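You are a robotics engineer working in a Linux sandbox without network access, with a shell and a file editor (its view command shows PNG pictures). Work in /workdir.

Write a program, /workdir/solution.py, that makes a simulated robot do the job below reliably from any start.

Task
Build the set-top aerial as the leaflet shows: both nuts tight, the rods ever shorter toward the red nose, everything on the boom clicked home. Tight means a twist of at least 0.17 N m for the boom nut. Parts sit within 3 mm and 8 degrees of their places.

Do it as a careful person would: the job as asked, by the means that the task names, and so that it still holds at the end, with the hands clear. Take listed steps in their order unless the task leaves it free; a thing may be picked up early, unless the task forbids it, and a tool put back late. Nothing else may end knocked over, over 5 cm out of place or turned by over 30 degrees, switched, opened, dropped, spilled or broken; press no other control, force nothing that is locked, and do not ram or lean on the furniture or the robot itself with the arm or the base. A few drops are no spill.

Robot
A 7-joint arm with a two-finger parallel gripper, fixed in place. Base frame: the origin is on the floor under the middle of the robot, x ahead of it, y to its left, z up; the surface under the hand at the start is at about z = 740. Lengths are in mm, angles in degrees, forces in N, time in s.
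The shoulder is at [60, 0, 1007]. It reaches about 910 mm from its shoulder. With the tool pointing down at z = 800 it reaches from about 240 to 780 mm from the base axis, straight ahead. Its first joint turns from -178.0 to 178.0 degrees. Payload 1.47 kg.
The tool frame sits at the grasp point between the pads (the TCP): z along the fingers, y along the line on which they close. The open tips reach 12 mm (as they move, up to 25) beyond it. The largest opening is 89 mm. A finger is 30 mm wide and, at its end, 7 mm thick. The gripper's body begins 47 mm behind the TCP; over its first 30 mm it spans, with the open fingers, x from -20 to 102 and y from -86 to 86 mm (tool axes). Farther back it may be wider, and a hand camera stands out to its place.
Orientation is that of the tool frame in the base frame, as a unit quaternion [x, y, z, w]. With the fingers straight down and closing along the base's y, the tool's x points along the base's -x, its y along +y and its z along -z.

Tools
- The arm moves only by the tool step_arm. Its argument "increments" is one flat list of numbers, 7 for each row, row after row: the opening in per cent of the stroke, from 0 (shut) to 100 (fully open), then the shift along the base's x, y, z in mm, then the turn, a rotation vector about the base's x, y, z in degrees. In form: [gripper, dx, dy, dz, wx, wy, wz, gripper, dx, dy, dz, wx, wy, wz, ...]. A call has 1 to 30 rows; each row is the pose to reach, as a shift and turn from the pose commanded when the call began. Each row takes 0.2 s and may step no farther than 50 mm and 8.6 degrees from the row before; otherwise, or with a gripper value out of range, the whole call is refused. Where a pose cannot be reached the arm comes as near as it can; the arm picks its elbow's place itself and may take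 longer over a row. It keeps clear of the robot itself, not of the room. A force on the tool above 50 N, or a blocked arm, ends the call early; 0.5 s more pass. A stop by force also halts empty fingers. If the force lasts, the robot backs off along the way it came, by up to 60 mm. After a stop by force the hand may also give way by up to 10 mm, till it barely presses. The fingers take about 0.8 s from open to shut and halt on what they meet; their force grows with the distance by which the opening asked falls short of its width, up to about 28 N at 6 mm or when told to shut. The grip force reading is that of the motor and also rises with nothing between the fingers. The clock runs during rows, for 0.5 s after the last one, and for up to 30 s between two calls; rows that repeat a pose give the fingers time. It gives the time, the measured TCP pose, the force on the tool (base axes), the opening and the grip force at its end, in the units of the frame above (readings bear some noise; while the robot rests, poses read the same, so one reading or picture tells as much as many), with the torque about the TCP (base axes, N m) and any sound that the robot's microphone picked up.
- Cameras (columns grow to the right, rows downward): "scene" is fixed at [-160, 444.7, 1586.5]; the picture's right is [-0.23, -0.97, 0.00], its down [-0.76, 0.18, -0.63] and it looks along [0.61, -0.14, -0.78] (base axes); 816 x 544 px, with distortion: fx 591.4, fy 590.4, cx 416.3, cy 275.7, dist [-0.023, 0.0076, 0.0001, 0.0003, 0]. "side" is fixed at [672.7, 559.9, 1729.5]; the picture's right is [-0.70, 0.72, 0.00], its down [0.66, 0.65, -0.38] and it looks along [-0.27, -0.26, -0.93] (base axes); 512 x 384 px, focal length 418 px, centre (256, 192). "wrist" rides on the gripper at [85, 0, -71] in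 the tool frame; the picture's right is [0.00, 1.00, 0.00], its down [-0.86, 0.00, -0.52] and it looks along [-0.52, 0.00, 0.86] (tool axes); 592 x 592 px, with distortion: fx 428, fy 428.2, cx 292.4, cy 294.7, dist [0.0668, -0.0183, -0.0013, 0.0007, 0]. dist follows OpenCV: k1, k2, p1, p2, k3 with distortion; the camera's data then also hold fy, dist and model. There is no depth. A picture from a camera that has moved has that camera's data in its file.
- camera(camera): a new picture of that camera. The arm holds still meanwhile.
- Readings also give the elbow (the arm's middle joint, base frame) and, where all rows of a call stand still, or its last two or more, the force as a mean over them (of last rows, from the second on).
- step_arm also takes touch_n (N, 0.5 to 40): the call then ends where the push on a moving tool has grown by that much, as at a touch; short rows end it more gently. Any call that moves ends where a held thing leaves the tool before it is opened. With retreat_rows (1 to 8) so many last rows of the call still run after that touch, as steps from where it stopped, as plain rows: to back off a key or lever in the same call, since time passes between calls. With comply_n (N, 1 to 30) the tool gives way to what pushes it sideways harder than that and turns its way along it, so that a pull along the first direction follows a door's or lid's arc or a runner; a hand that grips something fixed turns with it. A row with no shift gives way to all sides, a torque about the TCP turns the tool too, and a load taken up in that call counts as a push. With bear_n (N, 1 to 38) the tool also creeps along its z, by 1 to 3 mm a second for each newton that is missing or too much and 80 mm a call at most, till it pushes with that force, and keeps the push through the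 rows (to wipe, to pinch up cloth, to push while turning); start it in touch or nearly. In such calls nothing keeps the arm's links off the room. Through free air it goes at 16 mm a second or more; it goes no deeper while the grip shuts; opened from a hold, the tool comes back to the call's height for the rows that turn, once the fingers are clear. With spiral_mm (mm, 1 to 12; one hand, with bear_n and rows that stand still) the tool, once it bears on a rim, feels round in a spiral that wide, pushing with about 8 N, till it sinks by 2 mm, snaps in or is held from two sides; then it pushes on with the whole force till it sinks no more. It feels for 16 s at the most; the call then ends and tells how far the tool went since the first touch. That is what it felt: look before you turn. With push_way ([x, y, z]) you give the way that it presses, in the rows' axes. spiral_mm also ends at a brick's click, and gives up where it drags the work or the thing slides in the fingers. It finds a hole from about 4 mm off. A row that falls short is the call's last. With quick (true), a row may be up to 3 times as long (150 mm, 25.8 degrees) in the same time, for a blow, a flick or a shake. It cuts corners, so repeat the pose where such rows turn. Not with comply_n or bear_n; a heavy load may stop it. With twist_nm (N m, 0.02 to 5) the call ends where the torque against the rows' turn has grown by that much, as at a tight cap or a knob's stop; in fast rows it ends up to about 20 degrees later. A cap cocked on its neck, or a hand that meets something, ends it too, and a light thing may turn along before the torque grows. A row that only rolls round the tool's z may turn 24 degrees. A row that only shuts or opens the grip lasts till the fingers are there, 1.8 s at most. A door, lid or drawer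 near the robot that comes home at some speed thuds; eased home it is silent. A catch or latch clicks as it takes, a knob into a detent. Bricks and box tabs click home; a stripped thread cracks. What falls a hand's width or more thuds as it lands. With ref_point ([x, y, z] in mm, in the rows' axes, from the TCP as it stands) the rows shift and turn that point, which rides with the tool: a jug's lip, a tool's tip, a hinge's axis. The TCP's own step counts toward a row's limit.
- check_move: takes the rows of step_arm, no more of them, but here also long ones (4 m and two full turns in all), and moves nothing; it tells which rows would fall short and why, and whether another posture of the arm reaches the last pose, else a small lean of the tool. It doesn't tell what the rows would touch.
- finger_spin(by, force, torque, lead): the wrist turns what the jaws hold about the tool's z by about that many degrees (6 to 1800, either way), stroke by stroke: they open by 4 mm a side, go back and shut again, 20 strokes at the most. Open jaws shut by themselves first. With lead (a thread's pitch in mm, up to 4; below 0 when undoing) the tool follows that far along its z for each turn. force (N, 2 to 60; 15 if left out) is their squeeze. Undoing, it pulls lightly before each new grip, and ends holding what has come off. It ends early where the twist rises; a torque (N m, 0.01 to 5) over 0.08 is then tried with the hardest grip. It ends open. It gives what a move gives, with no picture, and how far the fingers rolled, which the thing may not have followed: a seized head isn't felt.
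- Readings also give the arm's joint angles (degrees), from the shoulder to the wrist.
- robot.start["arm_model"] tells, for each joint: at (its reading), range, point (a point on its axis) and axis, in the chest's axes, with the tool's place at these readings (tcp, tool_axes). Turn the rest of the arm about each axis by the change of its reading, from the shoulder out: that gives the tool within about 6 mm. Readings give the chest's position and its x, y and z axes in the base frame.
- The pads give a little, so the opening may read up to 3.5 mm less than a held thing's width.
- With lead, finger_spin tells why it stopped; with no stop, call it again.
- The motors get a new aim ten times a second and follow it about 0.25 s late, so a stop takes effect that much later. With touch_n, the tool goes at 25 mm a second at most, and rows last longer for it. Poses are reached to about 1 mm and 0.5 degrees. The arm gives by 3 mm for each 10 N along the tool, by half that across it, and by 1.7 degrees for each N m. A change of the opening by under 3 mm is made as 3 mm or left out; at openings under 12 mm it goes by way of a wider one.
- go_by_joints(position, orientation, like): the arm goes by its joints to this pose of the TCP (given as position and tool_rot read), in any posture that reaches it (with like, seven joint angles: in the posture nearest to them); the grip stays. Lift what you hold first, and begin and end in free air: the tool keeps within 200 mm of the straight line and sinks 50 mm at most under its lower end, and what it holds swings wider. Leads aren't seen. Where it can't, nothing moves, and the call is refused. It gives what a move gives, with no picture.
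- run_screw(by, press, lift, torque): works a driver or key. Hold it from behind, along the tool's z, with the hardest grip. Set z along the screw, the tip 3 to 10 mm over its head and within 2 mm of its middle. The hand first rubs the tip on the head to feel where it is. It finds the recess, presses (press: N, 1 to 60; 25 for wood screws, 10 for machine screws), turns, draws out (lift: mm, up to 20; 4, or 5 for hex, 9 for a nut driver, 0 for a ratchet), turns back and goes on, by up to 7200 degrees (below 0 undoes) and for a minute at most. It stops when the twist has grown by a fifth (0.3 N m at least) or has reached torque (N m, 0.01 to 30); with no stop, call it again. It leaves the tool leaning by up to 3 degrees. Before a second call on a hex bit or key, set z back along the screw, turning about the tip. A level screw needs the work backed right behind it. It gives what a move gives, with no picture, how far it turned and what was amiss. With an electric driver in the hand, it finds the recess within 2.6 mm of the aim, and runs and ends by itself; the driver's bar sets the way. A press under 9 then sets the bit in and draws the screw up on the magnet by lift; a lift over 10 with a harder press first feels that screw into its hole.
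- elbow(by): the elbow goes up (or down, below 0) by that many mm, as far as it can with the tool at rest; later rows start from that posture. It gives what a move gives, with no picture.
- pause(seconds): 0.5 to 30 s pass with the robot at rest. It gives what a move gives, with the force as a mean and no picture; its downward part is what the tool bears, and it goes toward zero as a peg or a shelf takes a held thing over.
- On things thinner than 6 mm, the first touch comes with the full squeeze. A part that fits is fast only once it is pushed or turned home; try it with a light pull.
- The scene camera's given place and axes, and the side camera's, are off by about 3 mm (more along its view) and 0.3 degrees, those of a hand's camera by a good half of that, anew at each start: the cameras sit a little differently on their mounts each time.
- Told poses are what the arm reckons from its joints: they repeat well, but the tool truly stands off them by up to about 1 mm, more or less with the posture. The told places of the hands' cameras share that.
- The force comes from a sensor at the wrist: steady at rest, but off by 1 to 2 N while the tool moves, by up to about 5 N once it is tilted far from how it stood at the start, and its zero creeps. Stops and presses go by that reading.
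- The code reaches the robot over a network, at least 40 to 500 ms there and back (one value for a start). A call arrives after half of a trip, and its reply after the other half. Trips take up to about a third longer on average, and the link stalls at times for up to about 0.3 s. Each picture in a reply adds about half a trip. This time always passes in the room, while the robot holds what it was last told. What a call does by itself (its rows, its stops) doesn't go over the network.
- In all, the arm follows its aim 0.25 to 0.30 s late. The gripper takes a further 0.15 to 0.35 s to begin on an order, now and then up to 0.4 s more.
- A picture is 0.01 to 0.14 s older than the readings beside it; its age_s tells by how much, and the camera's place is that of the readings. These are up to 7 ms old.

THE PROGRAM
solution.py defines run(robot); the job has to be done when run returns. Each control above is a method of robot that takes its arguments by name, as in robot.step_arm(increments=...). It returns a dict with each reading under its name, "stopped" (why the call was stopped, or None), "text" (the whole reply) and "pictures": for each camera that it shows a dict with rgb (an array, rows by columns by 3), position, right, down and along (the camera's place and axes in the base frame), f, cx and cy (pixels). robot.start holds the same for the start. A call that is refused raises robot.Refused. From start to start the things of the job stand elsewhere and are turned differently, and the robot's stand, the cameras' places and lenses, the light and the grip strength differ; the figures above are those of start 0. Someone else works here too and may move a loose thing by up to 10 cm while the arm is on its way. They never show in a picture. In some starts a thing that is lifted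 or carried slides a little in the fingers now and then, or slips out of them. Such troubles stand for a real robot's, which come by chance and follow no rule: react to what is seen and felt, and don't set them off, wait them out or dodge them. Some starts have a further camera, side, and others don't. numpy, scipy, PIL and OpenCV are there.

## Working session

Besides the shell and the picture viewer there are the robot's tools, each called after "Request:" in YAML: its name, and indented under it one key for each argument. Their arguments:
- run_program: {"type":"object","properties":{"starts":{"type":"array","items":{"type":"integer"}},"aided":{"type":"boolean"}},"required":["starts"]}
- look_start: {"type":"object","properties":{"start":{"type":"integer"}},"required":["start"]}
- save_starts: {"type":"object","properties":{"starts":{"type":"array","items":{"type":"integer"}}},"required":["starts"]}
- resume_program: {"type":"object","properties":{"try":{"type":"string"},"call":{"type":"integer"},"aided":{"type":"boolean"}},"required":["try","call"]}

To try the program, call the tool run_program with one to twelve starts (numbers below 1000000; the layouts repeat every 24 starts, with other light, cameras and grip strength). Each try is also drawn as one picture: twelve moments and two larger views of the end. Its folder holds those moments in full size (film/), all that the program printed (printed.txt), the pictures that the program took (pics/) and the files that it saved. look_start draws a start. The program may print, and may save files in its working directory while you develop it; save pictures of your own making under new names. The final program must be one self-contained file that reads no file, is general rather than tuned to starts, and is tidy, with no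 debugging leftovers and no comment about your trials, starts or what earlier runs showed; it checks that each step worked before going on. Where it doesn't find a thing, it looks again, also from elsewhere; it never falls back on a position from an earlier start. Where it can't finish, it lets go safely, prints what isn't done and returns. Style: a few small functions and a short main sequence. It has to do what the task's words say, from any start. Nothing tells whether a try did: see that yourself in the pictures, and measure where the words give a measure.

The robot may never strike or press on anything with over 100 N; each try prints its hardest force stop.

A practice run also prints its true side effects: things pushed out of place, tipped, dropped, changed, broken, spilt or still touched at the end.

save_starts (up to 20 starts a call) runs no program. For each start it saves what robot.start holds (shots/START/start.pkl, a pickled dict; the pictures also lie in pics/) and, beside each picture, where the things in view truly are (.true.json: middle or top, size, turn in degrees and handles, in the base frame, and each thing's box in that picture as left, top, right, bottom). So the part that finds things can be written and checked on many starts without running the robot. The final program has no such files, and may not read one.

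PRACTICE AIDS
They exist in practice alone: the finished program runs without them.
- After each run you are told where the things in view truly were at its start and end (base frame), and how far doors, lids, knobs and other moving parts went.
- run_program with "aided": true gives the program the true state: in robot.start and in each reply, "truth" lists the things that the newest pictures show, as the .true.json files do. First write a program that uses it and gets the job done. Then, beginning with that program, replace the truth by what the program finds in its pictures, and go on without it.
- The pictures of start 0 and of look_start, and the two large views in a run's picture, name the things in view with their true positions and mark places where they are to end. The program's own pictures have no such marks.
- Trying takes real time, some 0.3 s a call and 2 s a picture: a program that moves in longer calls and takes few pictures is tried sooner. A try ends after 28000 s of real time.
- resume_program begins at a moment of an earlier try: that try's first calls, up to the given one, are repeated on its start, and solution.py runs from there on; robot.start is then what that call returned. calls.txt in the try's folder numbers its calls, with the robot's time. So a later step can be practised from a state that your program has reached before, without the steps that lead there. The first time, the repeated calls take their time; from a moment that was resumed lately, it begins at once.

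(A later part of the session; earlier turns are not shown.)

```bash
cd /workdir && ls && wc -l src/*.py && cat solution.py | head -40 && cat dev.py && cat build.py
```

```text
__pycache__
build.py
calib_dims.py
calib_foot.py
cam.py
col.py
col2.py
dev.py
e.py
e1.py
e2.py
e3.py
e4.py
e5.py
e6.py
e7.py
ed.py
ex.py
exp.py
h.py
lg.sh
mc.py
mcd.py
mont.py
off.py
ov.py
pics
pm.py
prof.py
res.py
runs
shots
solution.py
src
start0
stress.py
t1.py
t10.py
t11.py
t12.py
t13.py
t14.py
t15.py
t16.py
t17.py
t18.py
t19.py
t2.py
t20.py
t21.py
t22.py
t23.py
t3.py
t4.py
t5.py
t6.py
t7.py
t8.py
t9.py
tab.py
tab.txt
tb.py
td.py
tk.py
tp.py
tpall.sh
v
   222 src/a_geometry.py
    76 src/b_parts.py
   187 src/c_vision.py
   197 src/d_arm.py
   106 src/e_bench.py
   123 src/f_find.py
   394 src/g_world.py
   321 src/h_plan.py
   155 src/i_handle.py
   268 src/j_build.py
  2049 total
exec(open('/workdir/res.py').read())
@guarded
def run(robot):
    b=from_det(robot,113,'029_start113',151); only(b,'nut','rod 180')
    for p in b.sought: p.doubted=p.name=='nut'
    b.build(); b.withdraw()
import glob,os,sys,time,json
for _f in sorted(glob.glob('/workdir/src/[a-y]_*.py')): exec(compile(open(_f).read(),_f,'exec'))
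_log=open('log.txt','w')
def log(*a):
    print(*a,file=_log,flush=True)
def say(arm,tag):
    r=arm.reading
    t=[l for l in r['text'].split('\n') if not l.startswith(('chest','elbow','joint','tool_rot','position','clock','force:','wrist_t','finger_'))]
    log(tag,r['position'],'F',r['force'],'T',r['wrist_torque'],'gap',r['finger_gap'],r['finger_force'],' | '.join(t),[k for k in r if k not in ('stopped','text','clock','position','tool_rot','force','wrist_torque','finger_gap','finger_force','joint angles','elbow','chest position','chest axes','pictures','truth')])
import pickle
_B=[None]; _T=time.time()
def NOTE(*a):
    b=_B[0]
    log(f"[{b.arm.reading['clock'] if b else 0:.0f}|{_N[0]}]",*a)
_N=[0]; VERB=[0]
def _count(robot):
    class R:
        start=robot.start; Refused=robot.Refused
        def __getattr__(s,k):
            f=getattr(robot,k)
            def g(**kw):
                _N[0]+=1; r=f(**kw)
                if r.get('heard') or VERB[0]: log(f"  <{_N[0]} {k}>",r.get('heard',''),r.get('position'),r.get('mean force',r.get('force')),r.get('wrist_torque'),r.get('finger_gap'),r.get('stopped') or '')
                return r
            return g
    return R()
def WHERE(S,p):
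    if p.pose is None: return 'NONE'
    q=carry(inv(S.board.pose),p.place); return f"u{q[0]:.0f} v{q[1]:.0f} z{q[2]-S.board.top:.0f} tilt{angle(p.pose[:3,2],Z):.0f}"
def HOOK(b):
    _B[0]=b; S=b.scene
    if S.board is None: return
    log('he',S.mounting[:3,3].round(2),turn_between(np.eye(4),S.mounting).round(2),'top',S.board.top,S.board.half,len(S.fixtures))
    pickle.dump(dict(parts=[(p.name,p.pose,p.flat) for p in S.parts],board=S.board.__dict__,fixtures=S.fixtures,mounting=S.mounting,tone=S.tone),open('scene.pkl','wb'))
_detect=Scene.detect
def _det(S,parts,views):
    state=[(p.name,p.pose,p.flat,p.mounted) for p in S.parts]; _detect(S,parts,views)
    if len(parts)<6 and len(views)<7:
        pickle.dump(dict(parts=state,sought=[S.parts.index(p) for p in parts],calls=[getattr(v,'call',0) for v in views]),open(f'det{_N[0]}.pkl','wb'))
Scene.detect=_det
_pic=Arm.picture
def _picture(a):
    v=_pic(a); v.call=_N[0]; return v
Arm.picture=_picture
_run=run
def run(robot):
    try: _run(_count(robot))
    except Exception:
        import traceback; log(traceback.format_exc())
    log('real',time.time()-_T)
import glob,re,ast,sys
parts=[]
for f in sorted(glob.glob('/workdir/src/[a-y]_*.py')):
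    parts.append('\n'.join(l for l in open(f).read().split('\n') if not re.match(r'\s*(NOTE|HOOK)\(',l)).strip('\n'))
text='\n\n\n'.join(parts)+'\n'
tree=ast.parse(text)
assert not re.search('NOTE|HOOK|WHERE',text)
open(sys.argv[1] if len(sys.argv)>1 else '/workdir/solution.py','w').write(text)
# unused things
words=re.findall(r'[A-Za-z_]\w*',text)
import collections; c=collections.Counter(words)
for n in ast.walk(tree):
    if isinstance(n,(ast.FunctionDef,ast.ClassDef)) and c[n.name]<2 and not n.name.startswith('__') and n.name!='run': print('unused',n.name)
    if isinstance(n,ast.FunctionDef):
        st={x.id for x in ast.walk(n) if isinstance(x,ast.Name) and isinstance(x.ctx,ast.Store)}
        ld={x.id for x in ast.walk(n) if isinstance(x,ast.Name) and isinstance(x.ctx,ast.Load)}
        for v in st-ld-{'_'}: print('unused local',n.name,v)
        if n.end_lineno-n.lineno>32: print('long',n.name,n.end_lineno-n.lineno)
    if isinstance(n,ast.Name) and isinstance(n.ctx,ast.Store) and n.id.isupper() and c[n.id]<2: print('unused const',n.id)
print(len(text.split('\n')),'lines;',sum(len(l)>120 for l in text.split('\n')),'over 120')
```

```bash
cd /workdir && cat src/a_geometry.py src/b_parts.py src/c_vision.py
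```

```text
"""Builds the set-top aerial: pillars, boom, nuts, terminal box, lid, reflector, rods.

Parts are found by colour and measured by fitting their shapes to the edges in the hand camera's
pictures. Lengths are in mm, angles in degrees; poses are 4 x 4 matrices in the base frame.
"""
import collections
import contextlib
import functools
import itertools

import cv2
import numpy as np
from scipy.spatial import cKDTree
from scipy.spatial.distance import cdist
from scipy.spatial.transform import Rotation

X, Y, Z = np.eye(3)


class Setback(Exception):
    """A step went wrong; it can be tried again after a new look."""


class GiveUp(Exception):
    """The job cannot be finished."""


# ---------------------------------------------------------------- poses

def shift(*offset):
    pose = np.eye(4)
    pose[:3, 3] = np.ravel(offset)
    return pose


def turn(axis, degrees=1.0):
    pose = np.eye(4)
    pose[:3, :3] = cv2.Rodrigues(np.radians(degrees) * np.asarray(axis, float))[0]
    return pose


def inv(pose):
    return np.linalg.inv(pose)


def carry(pose, points):
    return np.asarray(points, float) @ pose[:3, :3].T + pose[:3, 3]


def unit(vectors):
    return vectors / (np.linalg.norm(vectors, axis=-1, keepdims=True) + 1e-12)


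def norm(vector):
    return float(np.linalg.norm(vector))


def heading(vector):
    return float(np.degrees(np.arctan2(vector[1], vector[0])))


def wrap(degrees):
    return (degrees + 180) % 360 - 180


def angle(a, b):
    return float(np.degrees(np.arccos(np.clip(unit(a) @ unit(b), -1, 1))))


def turn_between(start, end):
    """Rotation vector, in base axes, that takes one pose's attitude to the other's."""
    return Rotation.from_matrix(end[:3, :3] @ start[:3, :3].T).as_rotvec(degrees=True)


def alike(one, two, distance, degrees):
    return norm((one - two)[:3, 3]) < distance and norm(turn_between(one, two)) < degrees


def nudge(pose, step, pivot):
    """The pose turned by step[3:] about a point and then shifted by step[:3]."""
    return shift(pivot + step[:3]) @ turn(step[3:]) @ shift(-pivot) @ pose


def is_upright(pose):
    return angle(pose[:3, 2], Z) < 30


def righted(pose, up, pivot):
    """The pose turned about a point till this way points straight up."""
    return nudge(pose, np.r_[0, 0, 0, unit(np.cross(up, Z)) * angle(up, Z)], pivot)


# ---------------------------------------------------------------- shapes

class Shape:
    """Blocks and cylinders, each (colour, middle, size, cylinder's axis or None), the main one first."""

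    def __init__(self, solids, holes=(), bevel=0.6):
        self.colours = np.array([s[0] for s in solids])
        self.middles = np.array([s[1] for s in solids], float)
        self.halves = np.array([s[2] for s in solids], float) / 2
        self.round = np.array([[s[3] not in (None, k) for k in range(3)] for s in solids])
        self.cylinders = [(k, *np.flatnonzero(across)) for k, across in enumerate(self.round) if across.any()]
        self.low = (self.middles - self.halves).min(0)
        self.high = (self.middles + self.halves).max(0)
        self.middle = (self.low + self.high) / 2
        self.core = self.middles[0]
        self.solids, self.holes, self.bevel = solids, holes, bevel
        self.corners = np.concatenate([self.middles + self.halves * signs
                                       for signs in itertools.product((1, -1), repeat=3)])

    def joined(self, other, offset):
        moved = [(colour, offset + middle, size, axis) for colour, middle, size, axis in other.solids]
        return Shape(self.solids + moved, self.holes, self.bevel)

    def distances(self, points):
        """Signed distance of each point from each solid."""
        offset = np.ascontiguousarray(points.T[:, None] - self.middles.T[..., None], np.float32)
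        out = np.abs(offset) - self.halves.T[..., None].astype(np.float32)
        for k, one, two in self.cylinders:
            out[one, k], out[two, k] = np.hypot(offset[one, k], offset[two, k]) - self.halves[k, one], -1e6
        return (np.sqrt((np.maximum(out, 0) ** 2).sum(0)) + np.minimum(out.max(0), 0)).T

    def crossings(self, points, ways, grow):
        """Where each line enters and leaves each solid; it enters after it leaves on a miss."""
        offset, halves = points[:, None] - self.middles, self.halves + grow
        ways = np.where(np.abs(ways) < 1e-9, 1e-9, ways)[:, None]
        one, two = (-halves - offset) / ways, (halves - offset) / ways
        enter, leave = np.minimum(one, two).max(-1), np.maximum(one, two).min(-1)
        a = (ways ** 2 * self.round).sum(-1) + 1e-12
        b = (ways * offset * self.round).sum(-1)
        c = (offset ** 2 * self.round).sum(-1) - (halves * self.round).max(1) ** 2
        root = np.sqrt(np.maximum(b * b - a * c, 0))
        is_round = self.round.any(1)
        return (np.where(is_round, np.maximum(enter, (-b - root) / a), enter),
                np.where(is_round, np.minimum(leave, (-b + root) / a), leave))

    def hides(self, points, eye, grow):
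        enter, leave = self.crossings(points, unit(eye - points), grow)
        return ((leave > enter) & (leave > 0)).any(1)

    def cloud(self):
        """Points on the solids' surfaces, at most 4 mm apart."""
        clouds = []
        for middle, half, is_round in zip(self.middles, self.halves, self.round):
            grid = np.stack(np.meshgrid(*(np.linspace(-1, 1, int(h / 2) + 2 + r) for h, r in zip(half, is_round))), -1)
            grid = grid[np.abs(grid).max(-1) == 1]
            grid[:, is_round] /= np.maximum(np.linalg.norm(grid[:, is_round], axis=1, keepdims=True), 1)
            clouds.append(middle + grid * half)
        return np.concatenate(clouds)

    def sparse(self):
        """The corners, and a few of the cloud's points."""
        return np.r_[self.corners, self.cloud[np.unique(self.cloud // 14, axis=0, return_index=True)[1]]]

    def edges(self):
        """Samples along the edges: point, tangent, the two faces' normals, radius, solid."""
        rows = []
        for k in range(len(self.middles)):
            rows += self._cylinder_edges(k) if self.round[k].any() else self._block_edges(k)
        for middle, diameter, way in self.holes:
            for out in circle(X, Y, 16):
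                rows.append((middle + out * diameter / 2, np.cross(Z, out), way * Z, way * Z, 0, 0))
        point, tangent, one, two, radius, solid = (np.array(c) for c in zip(*rows))
        alike = self.colours == self.colours[solid][:, None]
        alike[np.arange(len(solid)), solid] = False
        joint = np.zeros(len(solid), bool)
        for face in (one, two):
            probe = point + face * (radius[:, None] + 0.3)
            joint |= ((self.distances(probe) < 0.1) & alike).any(1) & face.any(1)
        return [c[~joint] for c in (point, tangent, one, two, radius, solid)]

    def _block_edges(self, k):
        rows, half = [], self.halves[k] - self.bevel
        for a, b, c in ((X, Y, Z), (Y, Z, X), (Z, X, Y)):
            for one, two in itertools.product((b, -b), (c, -c)):
                rows += [(self.middles[k] + (a * t + one + two) * half, a, one, two, self.bevel, k)
                         for t in spread(half @ a, 2.0)]
        return rows

    def _cylinder_edges(self, k):
        a, b = np.eye(3)[self.round[k]]
        axis = np.cross(a, b)
        radius, half = self.halves[k] @ a, abs(self.halves[k] @ axis)
        rows = []
        for way in (axis, -axis):
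            rows += [(self.middles[k] + axis * half * t, way, 0 * X, 0 * X, radius, k)
                     for t in spread(half, 2.0)]
            rows += [(self.middles[k] + way * half + out * radius, np.cross(axis, out), way, out, 0, k)
                     for out in circle(a, b, 32 if radius > 6 else 16)]
        return rows

    def outline(self, eye):
        """The edge samples that an eye sees: point, outward way, tangent, colour, on the rim?"""
        point, tangent, one, two, radius, solid = self.edges
        sight = unit(eye - point)
        a, b = (one * sight).sum(1), (two * sight).sum(1)
        out = unit(np.cross(tangent, sight))
        out[(out * (one + two)).sum(1) < 0] *= -1
        rim, crease = (a * b <= 0), (a > 0.1) & (b > 0.1)
        point = point + radius[:, None] * np.where(rim[:, None], out, unit(one + two))
        seen = np.flatnonzero(rim | crease)
        seen = seen[~self.hides(point[seen], eye, -0.6 * self.bevel)]
        enter, leave = self.crossings(point[seen] + out[seen] * 0.8, sight[seen], 0)
        colour = self.colours[solid[seen]]
        backed = ((leave > enter) & (self.colours == colour[:, None])).any(1)
        return point[seen], out[seen], tangent[seen], colour, rim[seen] & ~backed


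def spread(half, spacing):
    """Even samples of -1..1 for an edge with this half length."""
    count = int(np.clip(2 * half / spacing, 2, max(16, half / 4)))
    return (np.arange(count) + 0.5) / count * 2 - 1


def circle(a, b, count):
    return [a * np.cos(t) + b * np.sin(t) for t in np.arange(count) * 2 * np.pi / count]


# ---------------------------------------------------------------- the kit and the hand
# A part's frame has its origin at the middle of its underside, z up and y along its rod or long
# side; the boom's and the foot's x points toward the nose.

def saddle(top):
    legs = [("black", (0, side * 12.2, 5.35), (17.6, 3.25, 10.7), None) for side in (1, -1)]
    pin = ("black", (0, 0, 7.2), (4, 4, 7), 2)
    return [("black", (0, 0, (10.7 + top) / 2), (17.6, 27.6, top - 10.7), None), *legs, pin]


def bar(length, height, root=13.8):
    end = length / 2 - 5.5
    return [solid for side in (1, -1) for solid in (
        ("metal", (0, side * (root + end) / 2, height), (6.8, end - root, 6.8), 1),
        ("red", (0, side * (end + 2.75), height), (6.8, 5.5, 6.8), 1))]


STUDS = (-111, 111)
SEATS = {"reflector": -175, "box": -143, "rod 260": -81, "rod 240": -49, "rod 220": -17,
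         "rod 200": 15, "rod 180": 47, "rod 160": 79, "rod 140": 143, "rod 120": 175}
RODS = {f"rod {length}": length for length in range(260, 100, -20)}
EITHER_WAY_UP = ("pillar", "boom")
PLATE_TOP, STUD_TOP, PILLAR_TOP, BOOM_TOP, BAR_HEIGHT = 14, 83, 40, 14, 17.7
SHAPES = {
    "foot": Shape([("iron", (0, 0, PLATE_TOP / 2), (276, 83, PLATE_TOP), None)]
                  + [("metal", (x, 0, (PLATE_TOP + STUD_TOP) / 2), (5.8, 5.8, STUD_TOP - PLATE_TOP), 2)
                     for x in STUDS], bevel=2.3),
    "pillar": Shape([("metal", (0, 0, 20), (20.2, 20.2, PILLAR_TOP), 2)], [(Z * PILLAR_TOP, 6.3, 1)]),
    "boom": Shape([("metal", (-2, 0, 7), (376, 20, BOOM_TOP), None), ("red", (190, 0, 7), (8, 20, BOOM_TOP), None)],
                  [(X * x + Z * z, 6.85 if x in STUDS else 5.05, way)
                   for x in (*STUDS, *SEATS.values()) for z, way in ((BOOM_TOP, 1), (0, -1))]),
    "nut": Shape([("blue", (0, 0, 8.35), (25, 25, 8.7), 2), ("blue", (0, 0, 2), (12, 12, 4), 2)], [(Z * 12.7, 6, 1)]),
    "box": Shape([("orange", (0, 0, 24.65), (23.6, 33.6, 16.1), None)] + saddle(16.6)),
    "lid": Shape([("orange", (0, 0, 10.1), (24, 34, 7), None), ("orange", (0, 0, 3.3), (18, 28, 6.6), None)]),
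    "reflector": Shape(saddle(30) + bar(270, 22.6) + bar(270, 57.6, 6.75)
                       + [("black", (0, 0, 46.1), (5.6, 13.5, 32.2), None)]),
    **{name: Shape(saddle(24.5) + bar(length, BAR_HEIGHT)) for name, length in RODS.items()},
}

Step = collections.namedtuple("Step", "name base seat entry")
Step.__doc__ = "A part, what it goes on, its place on the foot, and how far above that it meets its guide."
BOOM_SEAT = PLATE_TOP + PILLAR_TOP
NUT_SEAT, SADDLE_SEAT = BOOM_SEAT + BOOM_TOP, BOOM_SEAT + BOOM_TOP - 10.7
STEPS = [
    *(Step("pillar", "foot", (x, 0, PLATE_TOP), STUD_TOP - PLATE_TOP) for x in STUDS),
    Step("boom", "foot", (0, 0, BOOM_SEAT), STUD_TOP - BOOM_SEAT),
    *(Step("nut", "boom", (x, 0, NUT_SEAT), STUD_TOP - NUT_SEAT) for x in STUDS),
    Step("box", "boom", (SEATS["box"], 0, SADDLE_SEAT), 10.7),
    Step("lid", "box", (SEATS["box"], 0, SADDLE_SEAT + 26.1), 6.6),
    *(Step(name, "boom", (SEATS[name], 0, SADDLE_SEAT), 10.7) for name in ("reflector", *RODS)),
]

CAMERA = np.eye(4)
CAMERA[:3] = np.transpose([[0, 1, 0], [-0.8565, 0, -0.5161], [-0.5161, 0, 0.8565], [85, 0, -71]])


def tip_reach(gap):
    """How far the finger tips stand out beyond the tool's origin at this opening."""
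    return np.sqrt(55 ** 2 - (gap / 2 - 9) ** 2) - 29.8


def finger_solids(gap):
    half, tip = gap / 2, tip_reach(gap)
    return [("hand", (0, side * (half + out), tip - back), size, None) for side in (1, -1)
            for out, back, size in ((3.5, 20.5, (31, 7, 41)), (10.75, 24.25, (18, 7.5, 33.5)),
                                    (16, 48, (28, 22, 14)), (26, 63, (28, 48, 18)))]


@functools.cache
def hand_shape(gap):
    return Shape(finger_solids(gap) + [
        ("hand", (5, 0, -66), (54, 104, 38), None), ("hand", (0, 0, -120), (80, 104, 70), None),
        ("hand", (-44.5, 0, -104.5), (25, 36, 37), None), ("hand", (92, 0, -86), (36, 32, 36), None),
        ("hand", (58, 0, -112), (44, 30, 26), None), ("hand", (0, 0, -225), (90, 90, 140), 2)])


# ---------------------------------------------------------------- pictures

def soft(value, edge, width):
    return np.clip((value - edge) / width + 0.5, 0, 1)


class View:
    """One picture with its camera's pose and, once balanced, a map of each part colour."""

    def __init__(self, picture, fingers):
        self.told = np.eye(4)
        self.told[:3] = np.transpose([picture[k] for k in ("right", "down", "along", "position")])
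        self.told[:3, :3] = Rotation.from_matrix(self.told[:3, :3]).as_matrix()
        self.pose, self.tool = self.told, self.told @ inv(CAMERA)
        self.focal = np.array([picture["f"], picture.get("fy", picture["f"])], float)
        self.centre = np.array([picture["cx"], picture["cy"]], float)
        self.dist = np.array(picture.get("dist", np.zeros(5)), float)
        self.rgb = cv2.GaussianBlur(picture["rgb"].astype(np.float32), (0, 0), 0.7)
        self.size = np.array(self.rgb.shape[1::-1])
        self.fingers = fingers
        self.maps = {}

    @property
    def eye(self):
        return self.pose[:3, 3]

    def clear(self):
        """The pixels that the fingers leave free."""
        mask = np.ones(self.size[::-1], np.uint8)
        corners = self.pixels(carry(self.tool, self.fingers.corners)).reshape(8, -1, 2)
        for solid in np.moveaxis(corners, 1, 0):
            cv2.fillConvexPoly(mask, cv2.convexHull(solid.astype(np.int32)), 0)
        return cv2.erode(mask, np.ones((9, 9))) > 0

    def tones(self):
        """Warmth, greenness and lightness of each pixel, as logarithms."""
        red, green, blue = np.moveaxis(np.log(self.rgb + 2), -1, 0)
        return np.dstack([red - blue, green - (red + blue) / 2, (red + green + blue) / 3])

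    def board_tone(self):
        """The tone of the largest light blue-grey area, or None."""
        tones = self.tones()[::6, ::6].reshape(-1, 3)
        bluish = tones[(np.abs(tones - (0, 0.06, 4.6)) < (0.28, 0.09, 0.8)).all(1)]
        if len(bluish) < 150:
            return None
        near = (np.abs(bluish[::12, None] - bluish) < (0.06, 0.04, 0.3)).all(2)
        return np.median(bluish[near[near.sum(1).argmax()]], 0)

    def balance(self, board_tone):
        """Makes the colour maps, relative to the board's colour; returns that as seen here."""
        tones = self.tones()
        sample = tones[::4, ::4].reshape(-1, 3)
        alike = (np.abs(sample - board_tone) < (0.09, 0.05, 0.9)).all(1)
        if alike.mean() > 0.02:
            board_tone = np.array([*board_tone[:2], np.median(sample[alike, 2])])
        warm, green, light = np.moveaxis((tones - board_tone).astype(np.float32), -1, 0)
        grey = soft(warm, 0.12, 0.12) * soft(-warm, -0.47, 0.12) * soft(-green, -0.08, 0.08)
        self.maps = {
            "red": soft(-green, 0.3, 0.15) * soft(warm, 0.6, 0.2),
            "orange": soft(warm, 1.15, 0.3) * soft(green, -0.25, 0.1),
            "blue": soft(-warm, 0.42, 0.2),
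            "black": soft(-light, 0.42, 0.2) * soft(warm, 0.08, 0.12) * soft(-warm, -0.75, 0.2)
            * soft(-green, -0.1, 0.1),
            "iron": grey * soft(-light, -0.1, 0.2),
            "metal": np.maximum(grey * soft(light, -0.3, 0.2), soft(light, 0.5, 0.2) * soft(-warm, -0.45, 0.1)),
            "board": soft(-np.abs(warm), -0.14, 0.1) * soft(-np.abs(green), -0.1, 0.08)
            * soft(-light, -0.45, 0.2),
            "wood": soft(warm, 0.55, 0.1) * soft(-warm, -1.1, 0.2) * soft(green, -0.1, 0.1) * soft(light, -0.4, 0.2),
        }
        return board_tone

    def pixels(self, points):
        local = (np.asarray(points, float) - self.eye) @ self.pose[:3, :3]
        x, y = np.moveaxis(np.clip(local[..., :2] / np.maximum(local[..., 2:], 1), -1.4, 1.4), -1, 0)
        k1, k2, p1, p2, k3 = self.dist
        r2 = x * x + y * y
        gain = 1 + r2 * (k1 + r2 * (k2 + r2 * k3))
        bent = [x * gain + 2 * p1 * x * y + p2 * (r2 + 2 * x * x),
                y * gain + 2 * p2 * x * y + p1 * (r2 + 2 * y * y)]
        return np.stack(bent, -1) * self.focal + self.centre

    def rays(self, pixels):
        matrix = np.array([[self.focal[0], 0, self.centre[0]], [0, self.focal[1], self.centre[1]], Z])
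        flat = cv2.undistortPoints(np.reshape(pixels, (-1, 1, 2)).astype(float), matrix, self.dist)[:, 0]
        return unit(np.c_[flat, np.ones(len(flat))] @ self.pose[:3, :3].T)

    def at_height(self, pixels, z):
        rays = self.rays(pixels)
        return self.eye + rays * (z - self.eye[2]) / np.minimum(rays[:, 2:], -0.05)

    def shows(self, points, margin=4):
        """Which points lie in the picture and not behind the fingers."""
        pixels = self.pixels(points)
        shown = ((pixels > margin) & (pixels < self.size - 1 - margin)).all(1)
        if shown.any():
            to_tool = inv(self.tool)
            shown[shown] = ~self.fingers.hides(carry(to_tool, points[shown]), carry(to_tool, self.eye), 0.5)
        return shown

    def read(self, image, pixels):
        grid = np.asarray(pixels, np.float32).reshape(len(pixels), -1, 2)
        values = cv2.remap(image, grid, None, cv2.INTER_LINEAR, borderMode=cv2.BORDER_REPLICATE)
        return values.reshape(np.shape(pixels)[:-1] + image.shape[2:])


# ---------------------------------------------------------------- fitting shapes to pictures

def match_edges(view, shape, pose, reach, others=()):
    """Looks up to `reach` pixels across each edge of a shape for that edge in the picture.

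    Gives the samples' points, their normals in the picture, the offsets found, how sure each is
    and which samples lie on the shape's rim.
    """
    point, out, tangent, colour, rim = shape.outline(carry(inv(pose), view.eye))
    point = carry(pose, point)
    keep = view.shows(point) & (rim if reach > 3 else True)
    for other in others:
        if keep.any():
            back = inv(other.pose)
            keep[keep] = ~other.shape.hides(carry(back, point[keep]), carry(back, view.eye), 0.5)
    if keep.sum() < 6:
        return None
    point, colour, rim = point[keep], colour[keep], rim[keep]
    pixel = view.pixels(point)
    along = unit(view.pixels(point + tangent[keep] @ pose[:3, :3].T * 0.1) - pixel)
    normal = along[:, ::-1] * (1, -1)
    normal[((view.pixels(point + out[keep] @ pose[:3, :3].T * 0.1) - pixel) * normal).sum(1) < 0] *= -1
    steps = np.arange(-reach - 3, reach + 3.1, 0.5)
    line = pixel[:, None] + steps[:, None] * normal[:, None]
    lines = np.stack([line - 1.2 * along[:, None], line, line + 1.2 * along[:, None]], 2)
    inside = np.zeros(line.shape[:2])
    for name in np.unique(colour):
        inside[colour == name] = view.read(view.maps[name], lines[colour == name]).mean(2)
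    drop = sum(inside[:, 6 - k:-6 - k] - inside[:, 6 + k:len(steps) - 6 + k] for k in (2, 4, 6)) / 3
    offsets = steps[6:-6]
    if reach > 3:
        response = np.maximum(drop, 0) * (1 - 0.5 * (offsets / reach) ** 2)
        sure = response.max(1) ** 2
    else:
        rgb = np.sqrt(view.read(view.rgb, lines).mean(2))
        response = np.linalg.norm(rgb[:, 7:-5] - rgb[:, 5:-7], axis=2)
        response *= np.where(rim[:, None], 0.3 + soft(drop, 0.25, 0.4), 1)
        sure = np.clip((response.max(1) - 0.15) / 0.5, 0, 1) * np.where(rim, 1, 0.5)
    best = np.clip(response.argmax(1), 1, len(offsets) - 2)
    before, peak, after = (response[np.arange(len(best)), best + k] for k in (-1, 0, 1))
    sure = sure * (peak >= np.maximum(before, after))
    found = offsets[best] + 0.25 * np.clip((after - before) / (2 * peak - before - after + 1e-9), -1, 1)
    agree = np.where(rim, inside[:, len(steps) // 2 - 4], np.nan)
    return point, normal, found, sure, agree


def pixel_slopes(view, points, normals, pivot):
    """How far points move along their picture normals per mm and degree of a rigid step."""
    pixel = view.pixels(points)
    slope = np.stack([((view.pixels(points + 0.1 * a) - pixel) * normals).sum(1) for a in (X, Y, Z)], 1) * 10
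    return np.c_[slope, np.radians(np.cross(points - pivot, slope))]


def fit(shape, guess, views, slack, reaches, others=(), axes=np.eye(4)):
    """Moves a shape from a guess till its edges lie on those in the views.

    `slack` tells how far it is likely to be off: three shifts and three turns along the axes.
    Gives the pose and a score from 0 to 1.
    """
    frame = np.kron(np.eye(2), axes[:3, :3])
    pose, moved, prior = guess, np.zeros(6), frame / np.square(slack) @ frame.T
    for reach in reaches:
        pivot = carry(pose, shape.middle)
        found = [(view, match_edges(view, shape, pose, reach, others)) for view in views]
        found = [(pixel_slopes(view, *match[:2], pivot), *match[2:]) for view, match in found if match]
        if not found:
            return guess, 0.0
        slopes, offsets, sure, agree = (np.concatenate(column) for column in zip(*found))
        step, noise = np.zeros(6), max(reach / 3, 0.5)
        for width in (3 * noise, 2 * noise, noise, noise):
            left = offsets - slopes @ step
            weighted = slopes.T * sure / (1 + (left / width) ** 2) ** 2 / (3 * noise) ** 2
            step = np.linalg.solve(weighted @ slopes + prior, weighted @ offsets - prior @ moved)
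        pose, moved = nudge(pose, step, pivot), moved + step
    rim = ~np.isnan(agree)
    if rim.sum() < 12:
        return pose, 0.0
    on_edge = np.minimum(2 * sure, 1) * np.exp(-(offsets - slopes @ step) ** 2 / 2)
    return pose, float(np.mean(on_edge[rim] * (0.3 + 0.7 * agree[rim])))
```

```bash
cd /workdir && cat src/d_arm.py src/e_bench.py src/f_find.py
```

```text
# ---------------------------------------------------------------- the arm

JOINT_ROOM = np.array([[5, 5, 5, 42, 60, 105, 20], [5, 5, 5, 8, 60, 25, 20]])


def pose_of(reading):
    pose = shift(reading["position"])
    pose[:3, :3] = Rotation.from_quat(reading["tool_rot"]).as_matrix()
    return pose


def opening(gap):
    """A gap between the fingers in per cent of their stroke."""
    return float(np.clip(gap / 0.889, 0, 100))


def down(yaw):
    """The tool pointing straight down, its camera on the side opposite to this heading."""
    return turn(Z, yaw) @ np.diag([-1.0, 1, -1, 1])


class Kinematics:
    """Tells the joint angles for a pose of the tool, with the elbow upright."""

    def __init__(self, start):
        model, chest = start["arm_model"], shift(start["chest position"])
        chest[:3, :3] = np.transpose(start["chest axes"])
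        self.zero, self.limits = np.array(model["at"]), np.array(model["range"])
        self.points, self.axes = carry(chest, model["point"]), unit(np.array(model["axis"]) @ chest[:3, :3].T)
        self.tool = shift(model["tcp"])
        self.tool[:3, :3] = Rotation.from_matrix(np.transpose(model["tool_axes"])).as_matrix()
        self.tool, self.shoulder = chest @ self.tool, self.points[1]

    def forward(self, joints):
        """The tool's pose, and its motion per degree of each joint."""
        pose, points, axes = np.eye(4), [], []
        for point, axis, degrees in zip(self.points, self.axes, joints - self.zero):
            points.append(carry(pose, point))
            axes.append(pose[:3, :3] @ axis)
            step = turn(axis, degrees)
            step[:3, 3] = point - step[:3, :3] @ point
            pose = pose @ step
        pose = pose @ self.tool
        return pose, np.c_[np.radians(np.cross(axes, pose[:3, 3] - points)), axes].T

    def solve(self, pose):
        """Joint angles with room to spare on all sides, or None."""
        bearing = heading(pose[:3, 3] - 200 * pose[:3, 2] - self.shoulder)
        joints = np.array([bearing, 20, 0, 100, 0, 80, 0.0])
        joints[6] = heading(self.forward(joints)[0][:3, :3].T @ pose[:3, 0])
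        free, weight = [0, 1, 3, 4, 5, 6], np.array([1, 1, 1, 4, 4, 4])
        for _ in range(25):
            reached, slopes = self.forward(joints)
            error = np.r_[pose[:3, 3] - reached[:3, 3], turn_between(reached, pose)] * weight
            if norm(error) < 0.5:
                joints[6] = wrap(joints[6])
                inside = (joints > self.limits[:, 0] + JOINT_ROOM[0]) & (joints < self.limits[:, 1] - JOINT_ROOM[1])
                return joints if inside.all() else None
            slopes = slopes[:, free] * weight[:, None]
            step = np.linalg.solve(slopes.T @ slopes + 0.02 * np.eye(6), slopes.T @ error)
            joints[free] += step * min(1, 25 / np.abs(step).max())
        return None


def between(start, end, pace):
    """Poses along the straight way from one pose to another, at most `pace` mm and 8 degrees apart."""
    step = np.r_[end[:3, 3] - start[:3, 3], turn_between(start, end)]
    count = int(np.ceil(max(norm(step[:3]) / pace, norm(step[3:]) / 8) - 0.001))
    return [nudge(start, step * (k + 1) / count, start[:3, 3]) for k in range(count)]


class Arm:
    """Moves the tool through poses and keeps the latest readings."""

    def __init__(self, robot):
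        self.robot, self.kinematics = robot, Kinematics(robot.start)
        self.reading, self.aim, self.opening = robot.start, pose_of(robot.start), 100
        self.load, self.clips = np.zeros((0, 3)), 0

    @property
    def pose(self):
        return pose_of(self.reading)

    @property
    def gap(self):
        return self.reading["finger_gap"]

    @property
    def force(self):
        return np.array(self.reading.get("mean force", self.reading["force"]))

    def call(self, control, **arguments):
        """Runs a control that ends wherever it ends, and counts the clips heard to snap in or pop out."""
        try:
            self.reading = getattr(self.robot, control)(**arguments)
        except self.robot.Refused as refusal:
            raise Setback(f"{control} was refused") from refusal
        self.aim = self.pose
        heard = str(self.reading.get("heard", ""))
        self.clips += heard.count("snap") + heard.count("click") - heard.count("pop")
        return self.reading

    def increments(self, poses):
        steps = [[self.opening, *(pose[:3, 3] - self.aim[:3, 3]), *turn_between(self.aim, pose)] for pose in poses]
        return np.round(steps, 3).ravel().tolist()

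    def rows(self, poses, **options):
        """Runs one row for each pose; tells why that was stopped, if it was."""
        self.call("step_arm", increments=self.increments(poses), **options)
        if "out of reach" in self.reading["text"]:
            return None if alike(self.pose, poses[-1], 3, 2) else "out of reach"
        stopped = self.reading["stopped"]
        if not stopped and "bear_n" not in options:
            self.aim = poses[-1]
        if stopped and "robot's body" in stopped:
            self.shy_off()
        return stopped

    def shy_off(self):
        """Swings the arm back from the robot's own mast, and keeps its first joint from there from now on."""
        first = self.reading["joint angles"][0]
        side = int(first > self.robot.start["joint angles"][0])
        self.kinematics.limits[0, side] = first
        swung = nudge(self.aim, np.r_[0, 0, 8, 0, 0, -3 if side else 3], self.kinematics.shoulder)
        self.call("step_arm", increments=self.increments(between(self.aim, swung, 10)), touch_n=6)

    def move(self, *stations, pace=45, **options):
        """Goes in straight lines through the stations; tells why that was stopped, if it was."""
        poses = [pose for a, b in zip((self.aim, *stations), stations) for pose in between(a, b, pace)]
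        for first in range(0, len(poses), 20):
            if stopped := self.rows(poses[first:first + 20], **options):
                return stopped
        return None

    def fingers(self, gap):
        """Opens or shuts the fingers where the tool stands."""
        self.opening = opening(gap)
        self.rows([self.aim] * 3)

    def bearing(self, point):
        return heading(point - self.kinematics.shoulder)

    def reaches(self, pose):
        return self.kinematics.solve(pose) is not None

    def raised(self, pose, height):
        """The pose lifted, if need be, till the hand and its load are above a height: a number, or a relief."""
        body = carry(pose, np.r_[hand_shape(20).sparse, hand_shape(89).corners, self.load])
        return shift(Z * ((height(body) if callable(height) else height) - body[:, 2]).max(initial=0)) @ pose

    def follow(self, *stations, **options):
        """Goes to each station in turn, where nothing should be in the way."""
        for station in stations:
            if self.move(station, **options) or norm(self.pose[:3, 3] - station[:3, 3]) > 5:
                raise Setback("the hand was stopped on its way")

    def overhead(self, pose, height):
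        """A reachable pose over this one, above a height, with its joint angles; or None."""
        above = self.raised(pose, height)
        inward = shift(-8 * unit((pose[:3, 3] - self.kinematics.shoulder) * (1, 1, 0)))
        for _ in range(6):
            if (joints := self.kinematics.solve(above)) is not None:
                return above, joints
            above = inward @ above
        return None

    def waypoints(self, above, joints, height):
        """Poses on the way to another, turned as the joints would turn; a load keeps low and to the straight line."""
        start, loaded = np.array(self.reading["joint angles"]), len(self.load) > 0
        middle = self.load.mean(0) if loaded else 0 * X
        first, last = carry(self.aim, middle), carry(above, middle)
        first[2] = last[2] = min(first[2], last[2])
        turning = np.abs(joints - start).max()
        count = int(max(turning / 7, norm(last - first) / 30) if loaded else turning / 25) + 1
        for share in np.arange(1, count) / count:
            pose = self.kinematics.forward(start + (joints - start) * share)[0]
            straight = shift(first + (last - first) * share - carry(pose, middle)) @ pose
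            yield ((loaded and self.overhead(straight, height))
                   or self.overhead(pose, height) or [self.raised(pose, height)])[0]

    def travel(self, target, height):
        """Goes to a pose by a way that stays above a height and within the joints' ranges."""
        if not (goal := self.overhead(target, height)):
            raise Setback("a pose is out of reach")
        self.follow((self.overhead(self.aim, height) or [self.raised(self.aim, height)])[0])
        above, end = goal
        if self.move(*self.waypoints(above, end, height), above):
            raise Setback("the hand was stopped on its way")
        if abs(self.reading["joint angles"][4] - end[4]) > 12:
            with contextlib.suppress(Setback):
                self.call("elbow", by=60)
        self.follow(target)

    def picture(self):
        return View(self.robot.camera(camera="wrist")["pictures"]["wrist"], Shape(finger_solids(self.gap)))


# ---------------------------------------------------------------- the work table

CELL = 3
SURROUND = 130
TABLE, BOARD_THICKNESS, BATTEN = 740, 8, 8
LEAFLET_SLOPE = np.radians(57)
GROUND = np.stack(np.meshgrid(np.arange(-300, 1000, CELL), np.arange(-900, 1000, CELL)), -1).astype(float)


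def at_level(points, z):
    return np.concatenate([points[..., :2], np.full(points.shape[:-1] + (1,), float(z))], -1)


def colour_at(views, colour, points):
    """How much of a colour each view shows at each point; nan where it doesn't show the point."""
    flat = points.reshape(-1, 3)
    amounts = np.full((len(views), len(flat)), np.nan, np.float32)
    for amount, view in zip(amounts, views):
        pixels = np.rint(view.pixels(flat)).astype(int)
        shown = ((pixels >= 0) & (pixels < view.size)).all(1)
        columns, rows = pixels[shown].T
        amount[shown] = np.where(view.clear[rows, columns], view.maps[colour][rows, columns], np.nan)
    return amounts.reshape(len(views), *points.shape[:-1])


def agreed(views, colour, points):
    """How far the views agree that these points have a colour."""
    amounts = colour_at(views, colour, points)
    return np.nansum(amounts, 0) / (np.isfinite(amounts).sum(0) + 0.3)


def disc(diameter):
    return cv2.getStructuringElement(cv2.MORPH_ELLIPSE, (int(diameter / CELL) | 1,) * 2)


def largest_patch(mask):
    count, labels, stats, _ = cv2.connectedComponentsWithStats(mask.astype(np.uint8))
    return (labels == 1 + stats[1:, cv2.CC_STAT_AREA].argmax()) if count > 1 else mask > 0


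def rectangle(points, z):
    """The pose, x along the longer side, and the half sides of the rectangle round points."""
    middle, sides, yaw = cv2.minAreaRect(points[:, :2].astype(np.float32))
    return shift(*middle, z) @ turn(Z, yaw + 90 * (sides[1] > sides[0])), np.sort(sides)[::-1] / 2


class Board:
    """The blue board that the kit lies on; its y points away from the robot."""

    half = np.array([360.0, 163.0])

    def __init__(self, views, top):
        amounts = colour_at(views, "board", at_level(GROUND, top))
        blue = (np.nansum(amounts - 0.4, 0) / (np.isfinite(amounts).sum(0) + 0.5)).astype(np.float32)
        rough = max(self.match(blue, yaw) for yaw in range(0, 180, 3))[1]
        rating, yaw, cell = max(self.match(blue, rough + change) for change in np.arange(-2, 2.1, 0.25))
        NOTE("board", round(rating), yaw)
        if rating < 150:
            raise Setback("the board is not in sight")
        self.pose, self.top = shift(*GROUND.reshape(-1, 2)[cell], 0) @ turn(Z, yaw), top
        self.pose = self.pose @ turn(Z, 180 * (self.pose[:2, 1] @ self.pose[:2, 3] < 0))

    def match(self, blue, yaw):
        """Where on a map of blueness the board's outline, turned so, fits best: rating, turn and cell."""
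        offsets = np.stack(np.meshgrid(*[np.arange(-414, 415, CELL)] * 2), -1) @ turn(Z, yaw)[:2, :2]
        outside = (np.abs(offsets) - self.half).max(-1)
        template = np.where(np.abs(outside) < 15, -np.clip(outside / CELL, -1, 1), 0.05 * (outside < 0))
        rating = cv2.filter2D(blue, -1, template.astype(np.float32), borderType=cv2.BORDER_CONSTANT)
        return rating.max(), yaw, rating.argmax()

    def overhang(self, points):
        """How far points lie outside the board's rim; below 0 inside."""
        return (np.abs(carry(inv(self.pose), points)[..., :2]) - self.half).max(-1)

    def leaflet(self, points):
        """The height, under each point, of the slope on which the leaflet leans back from behind the board."""
        x, y, _ = carry(inv(self.pose), points).T
        return np.where(np.abs(x) < 260, TABLE + (y - self.half[1] - 20) * np.tan(LEAFLET_SLOPE), 0)

    def before_leaflet(self, points):
        """How far points stay in front of the leaflet."""
        return (points[:, 2] - self.leaflet(points)).min() * np.cos(LEAFLET_SLOPE)

    def floor(self, points, inset=0):
        return self.top - BOARD_THICKNESS * (self.overhang(points) > -inset)

    def area(self, margin, spacing=CELL):
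        """A grid of points over the board and so far round it."""
        x, y = (np.arange(-half - margin, half + margin + 1, spacing) for half in self.half)
        return carry(self.pose, np.stack(np.meshgrid(x, y, self.top), -1)[:, :, 0])


def lookouts(arm, point, distance, bearings):
    """For each bearing, counted from the arm's, a reachable pose whose camera faces the point."""
    poses = []
    for bearing in bearings:
        for lean in (0, -15, 15, -30):
            attitude = down(arm.bearing(point) + bearing) @ turn(Y, lean)
            camera = attitude @ CAMERA
            pose = shift(point - distance * camera[:3, 2] - camera[:3, 3]) @ attitude
            if arm.reaches(pose):
                poses.append(pose)
                break
    return poses


# ---------------------------------------------------------------- where parts may be

def caps(views, board):
    """The places of small red patches, where their rays from several views meet."""
    rays, owners = [], []
    for k, view in enumerate(views):
        _, _, stats, centres = cv2.connectedComponentsWithStats(((view.maps["red"] > 0.5) & view.clear).view(np.uint8))
        centres = centres[1:][stats[1:, cv2.CC_STAT_AREA] >= 8]
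        if len(centres):
            near = board.overhang(view.at_height(centres, board.top + 14)) < SURROUND
            rays += list(view.rays(centres)[near])
            owners += [k] * near.sum()
    rays, owners = np.reshape(rays, (-1, 3)), np.array(owners, int)
    eyes, heights = np.array([view.eye for view in views])[owners], np.arange(-6.0, 200)
    found = []
    for eye, ray in zip(eyes, rays):
        points = eye + ray * ((board.top + heights - eye[2]) / ray[2])[:, None]
        near = np.maximum(1 - (np.cross(points[:, None] - eyes, rays) ** 2).sum(2) / 3.5 ** 2, 0)
        votes = sum(near[:, owners == k].max(1) for k in set(owners)) - np.abs(heights - 14) / 200
        found.append((votes.max(), points[votes.argmax()]))
    return distinct(found, 6)


def distinct(rated_points, spacing):
    """The best of (rating, point) pairs that lie some way apart, best first."""
    kept = []
    for _, point in sorted(rated_points, key=lambda pair: -pair[0]):
        if all(norm(point - other) > spacing for other in kept):
            kept.append(point)
    return kept


def lumps(views, colour, board, width):
    """The middles of lumps of a colour about this wide, at any height."""
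    area, found = board.area(SURROUND), []
    for z in board.top + np.array([0, 9, 19, 29, 45, 65, 78, 92]):
        level = agreed(views, colour, at_level(area, z)).astype(np.float32)
        inner, outer = (cv2.GaussianBlur(level, (0, 0), width / CELL * k) for k in (0.25, 0.9))
        rating = inner - outer
        peaks = (rating == cv2.dilate(rating, disc(width))) & (inner > 0.55) & (rating > 0.2)
        found += zip(inner[peaks] + rating[peaks], at_level(area[peaks], z))
    return distinct(found, width)


def along(origin, way):
    """A pose whose y points this way and whose x is level."""
    pose, across = shift(origin), unit(np.cross(way, Z))
    pose[:3, :3] = np.transpose([across, unit(way), np.cross(across, unit(way))])
    return pose


def bar_guesses(name, views, board, known):
    length, height = (270, 22.6) if name == "reflector" else (RODS[name], BAR_HEIGHT)
    for one, two in itertools.combinations(caps(views, board), 2):
        if abs(norm(two - one) - (length - 5.5)) < 5:
            line = one + (two - one) * np.r_[0.06:0.36:8j, 0.64:0.94:8j][:, None]
            if agreed(views, "metal", line).mean() > 0.4:
                for roll in (0, 90, 180, 270):
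                    yield along((one + two) / 2, two - one) @ turn(Y, roll) @ shift(0, 0, -height)


def boom_guesses(name, views, board, known):
    ways = np.array([turn(Z, yaw) @ turn(Y, pitch) for yaw in range(0, 360, 2) for pitch in (0, -5, 5)])
    stripe = np.stack(np.meshgrid(np.linspace(-365, -20, 12), (0, -19, 19), 0), -1).reshape(3, 12, 3)
    found = []
    for nose in caps(views, board):
        metal = agreed(views, "metal", nose + np.einsum("wij,skj->wski", ways[:, :3, :3], stripe)).mean(2)
        rating = metal[:, 0] - metal[:, 1:].mean(1)
        found.append((rating.max(), shift(nose) @ ways[rating.argmax()]))
    for _, pose in sorted(found, key=lambda pair: -pair[0])[:3]:
        yield from (pose @ turn(X, roll) @ shift(-190, 0, -9) for roll in (0, 90))


def foot_guesses(name, views, board, known):
    area = board.area(0)
    dark = agreed(views, "iron", at_level(area, board.top + PLATE_TOP)) > 0.5
    dark = cv2.morphologyEx(dark.view(np.uint8), cv2.MORPH_CLOSE, disc(9))
    patch = largest_patch(cv2.morphologyEx(dark, cv2.MORPH_OPEN, disc(45)))
    if patch.any():
        yield rectangle(area[patch], board.top)[0]


def lump_guesses(name, views, board, known):
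    shape = SHAPES[name]
    if shape.round[0].any():
        attitudes = [turn(X, roll) for roll in ((0,) if name in EITHER_WAY_UP else (0, 180))]
        attitudes += [turn(Z, yaw) @ turn(Y, 90) for yaw in range(0, 360, 30)]
    else:
        attitudes = [turn(Z, yaw) @ turn(X, roll) for roll in (0, 180) for yaw in range(0, 180, 30)]
        attitudes += [turn(Z, yaw) @ turn(axis, 90) for axis in (X, Y) for yaw in range(0, 360, 30)]
    for colour in dict.fromkeys(shape.colours):
        solid, middles = shape.middles[shape.colours == colour][0], lumps(views, colour, board, 22)
        alikes = [part for part in known if colour in part.shape.colours]
        for middle in [point for point in middles if not any(part.covers(point, 3) for part in alikes)][:6]:
            yield from (shift(middle) @ attitude @ shift(-solid) for attitude in attitudes
                        if colour == shape.colours[0] or attitude[2, 2] < -0.5)


def guesses(name, views, board, known):
    """Rough poses of a part that the views suggest, leaving out the places of known parts."""
    finder = {"foot": foot_guesses, "boom": boom_guesses, "reflector": bar_guesses}.get(name, lump_guesses)
    poses = (bar_guesses if name in RODS else finder)(name, views, board, known)
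    return [pose for pose in poses if not any(part.covers(carry(pose, SHAPES[name].core), 1) for part in known)]


def closest(views, point, count):
    """The views that show a point from the least distance."""
    showing = [view for view in views if view.shows(point[None], 25)[0]]
    return sorted(showing or views, key=lambda view: norm(view.eye - point))[:count]


def dropped(shape, pose, floors):
    """The pose moved up or down onto the nearest of the floors."""
    drops = np.asarray(floors) - carry(pose, shape.cloud)[:, 2].min()
    return shift(Z * drops[np.abs(drops).argmin()]) @ pose


def settled(shape, pose, floors):
    """The pose tipped onto its nearest face, on the nearest of the floors."""
    up = pose[:3, np.abs(pose[2, :3]).argmax()]
    return dropped(shape, righted(pose, up * np.sign(up[2]), carry(pose, shape.middle)), floors)
```

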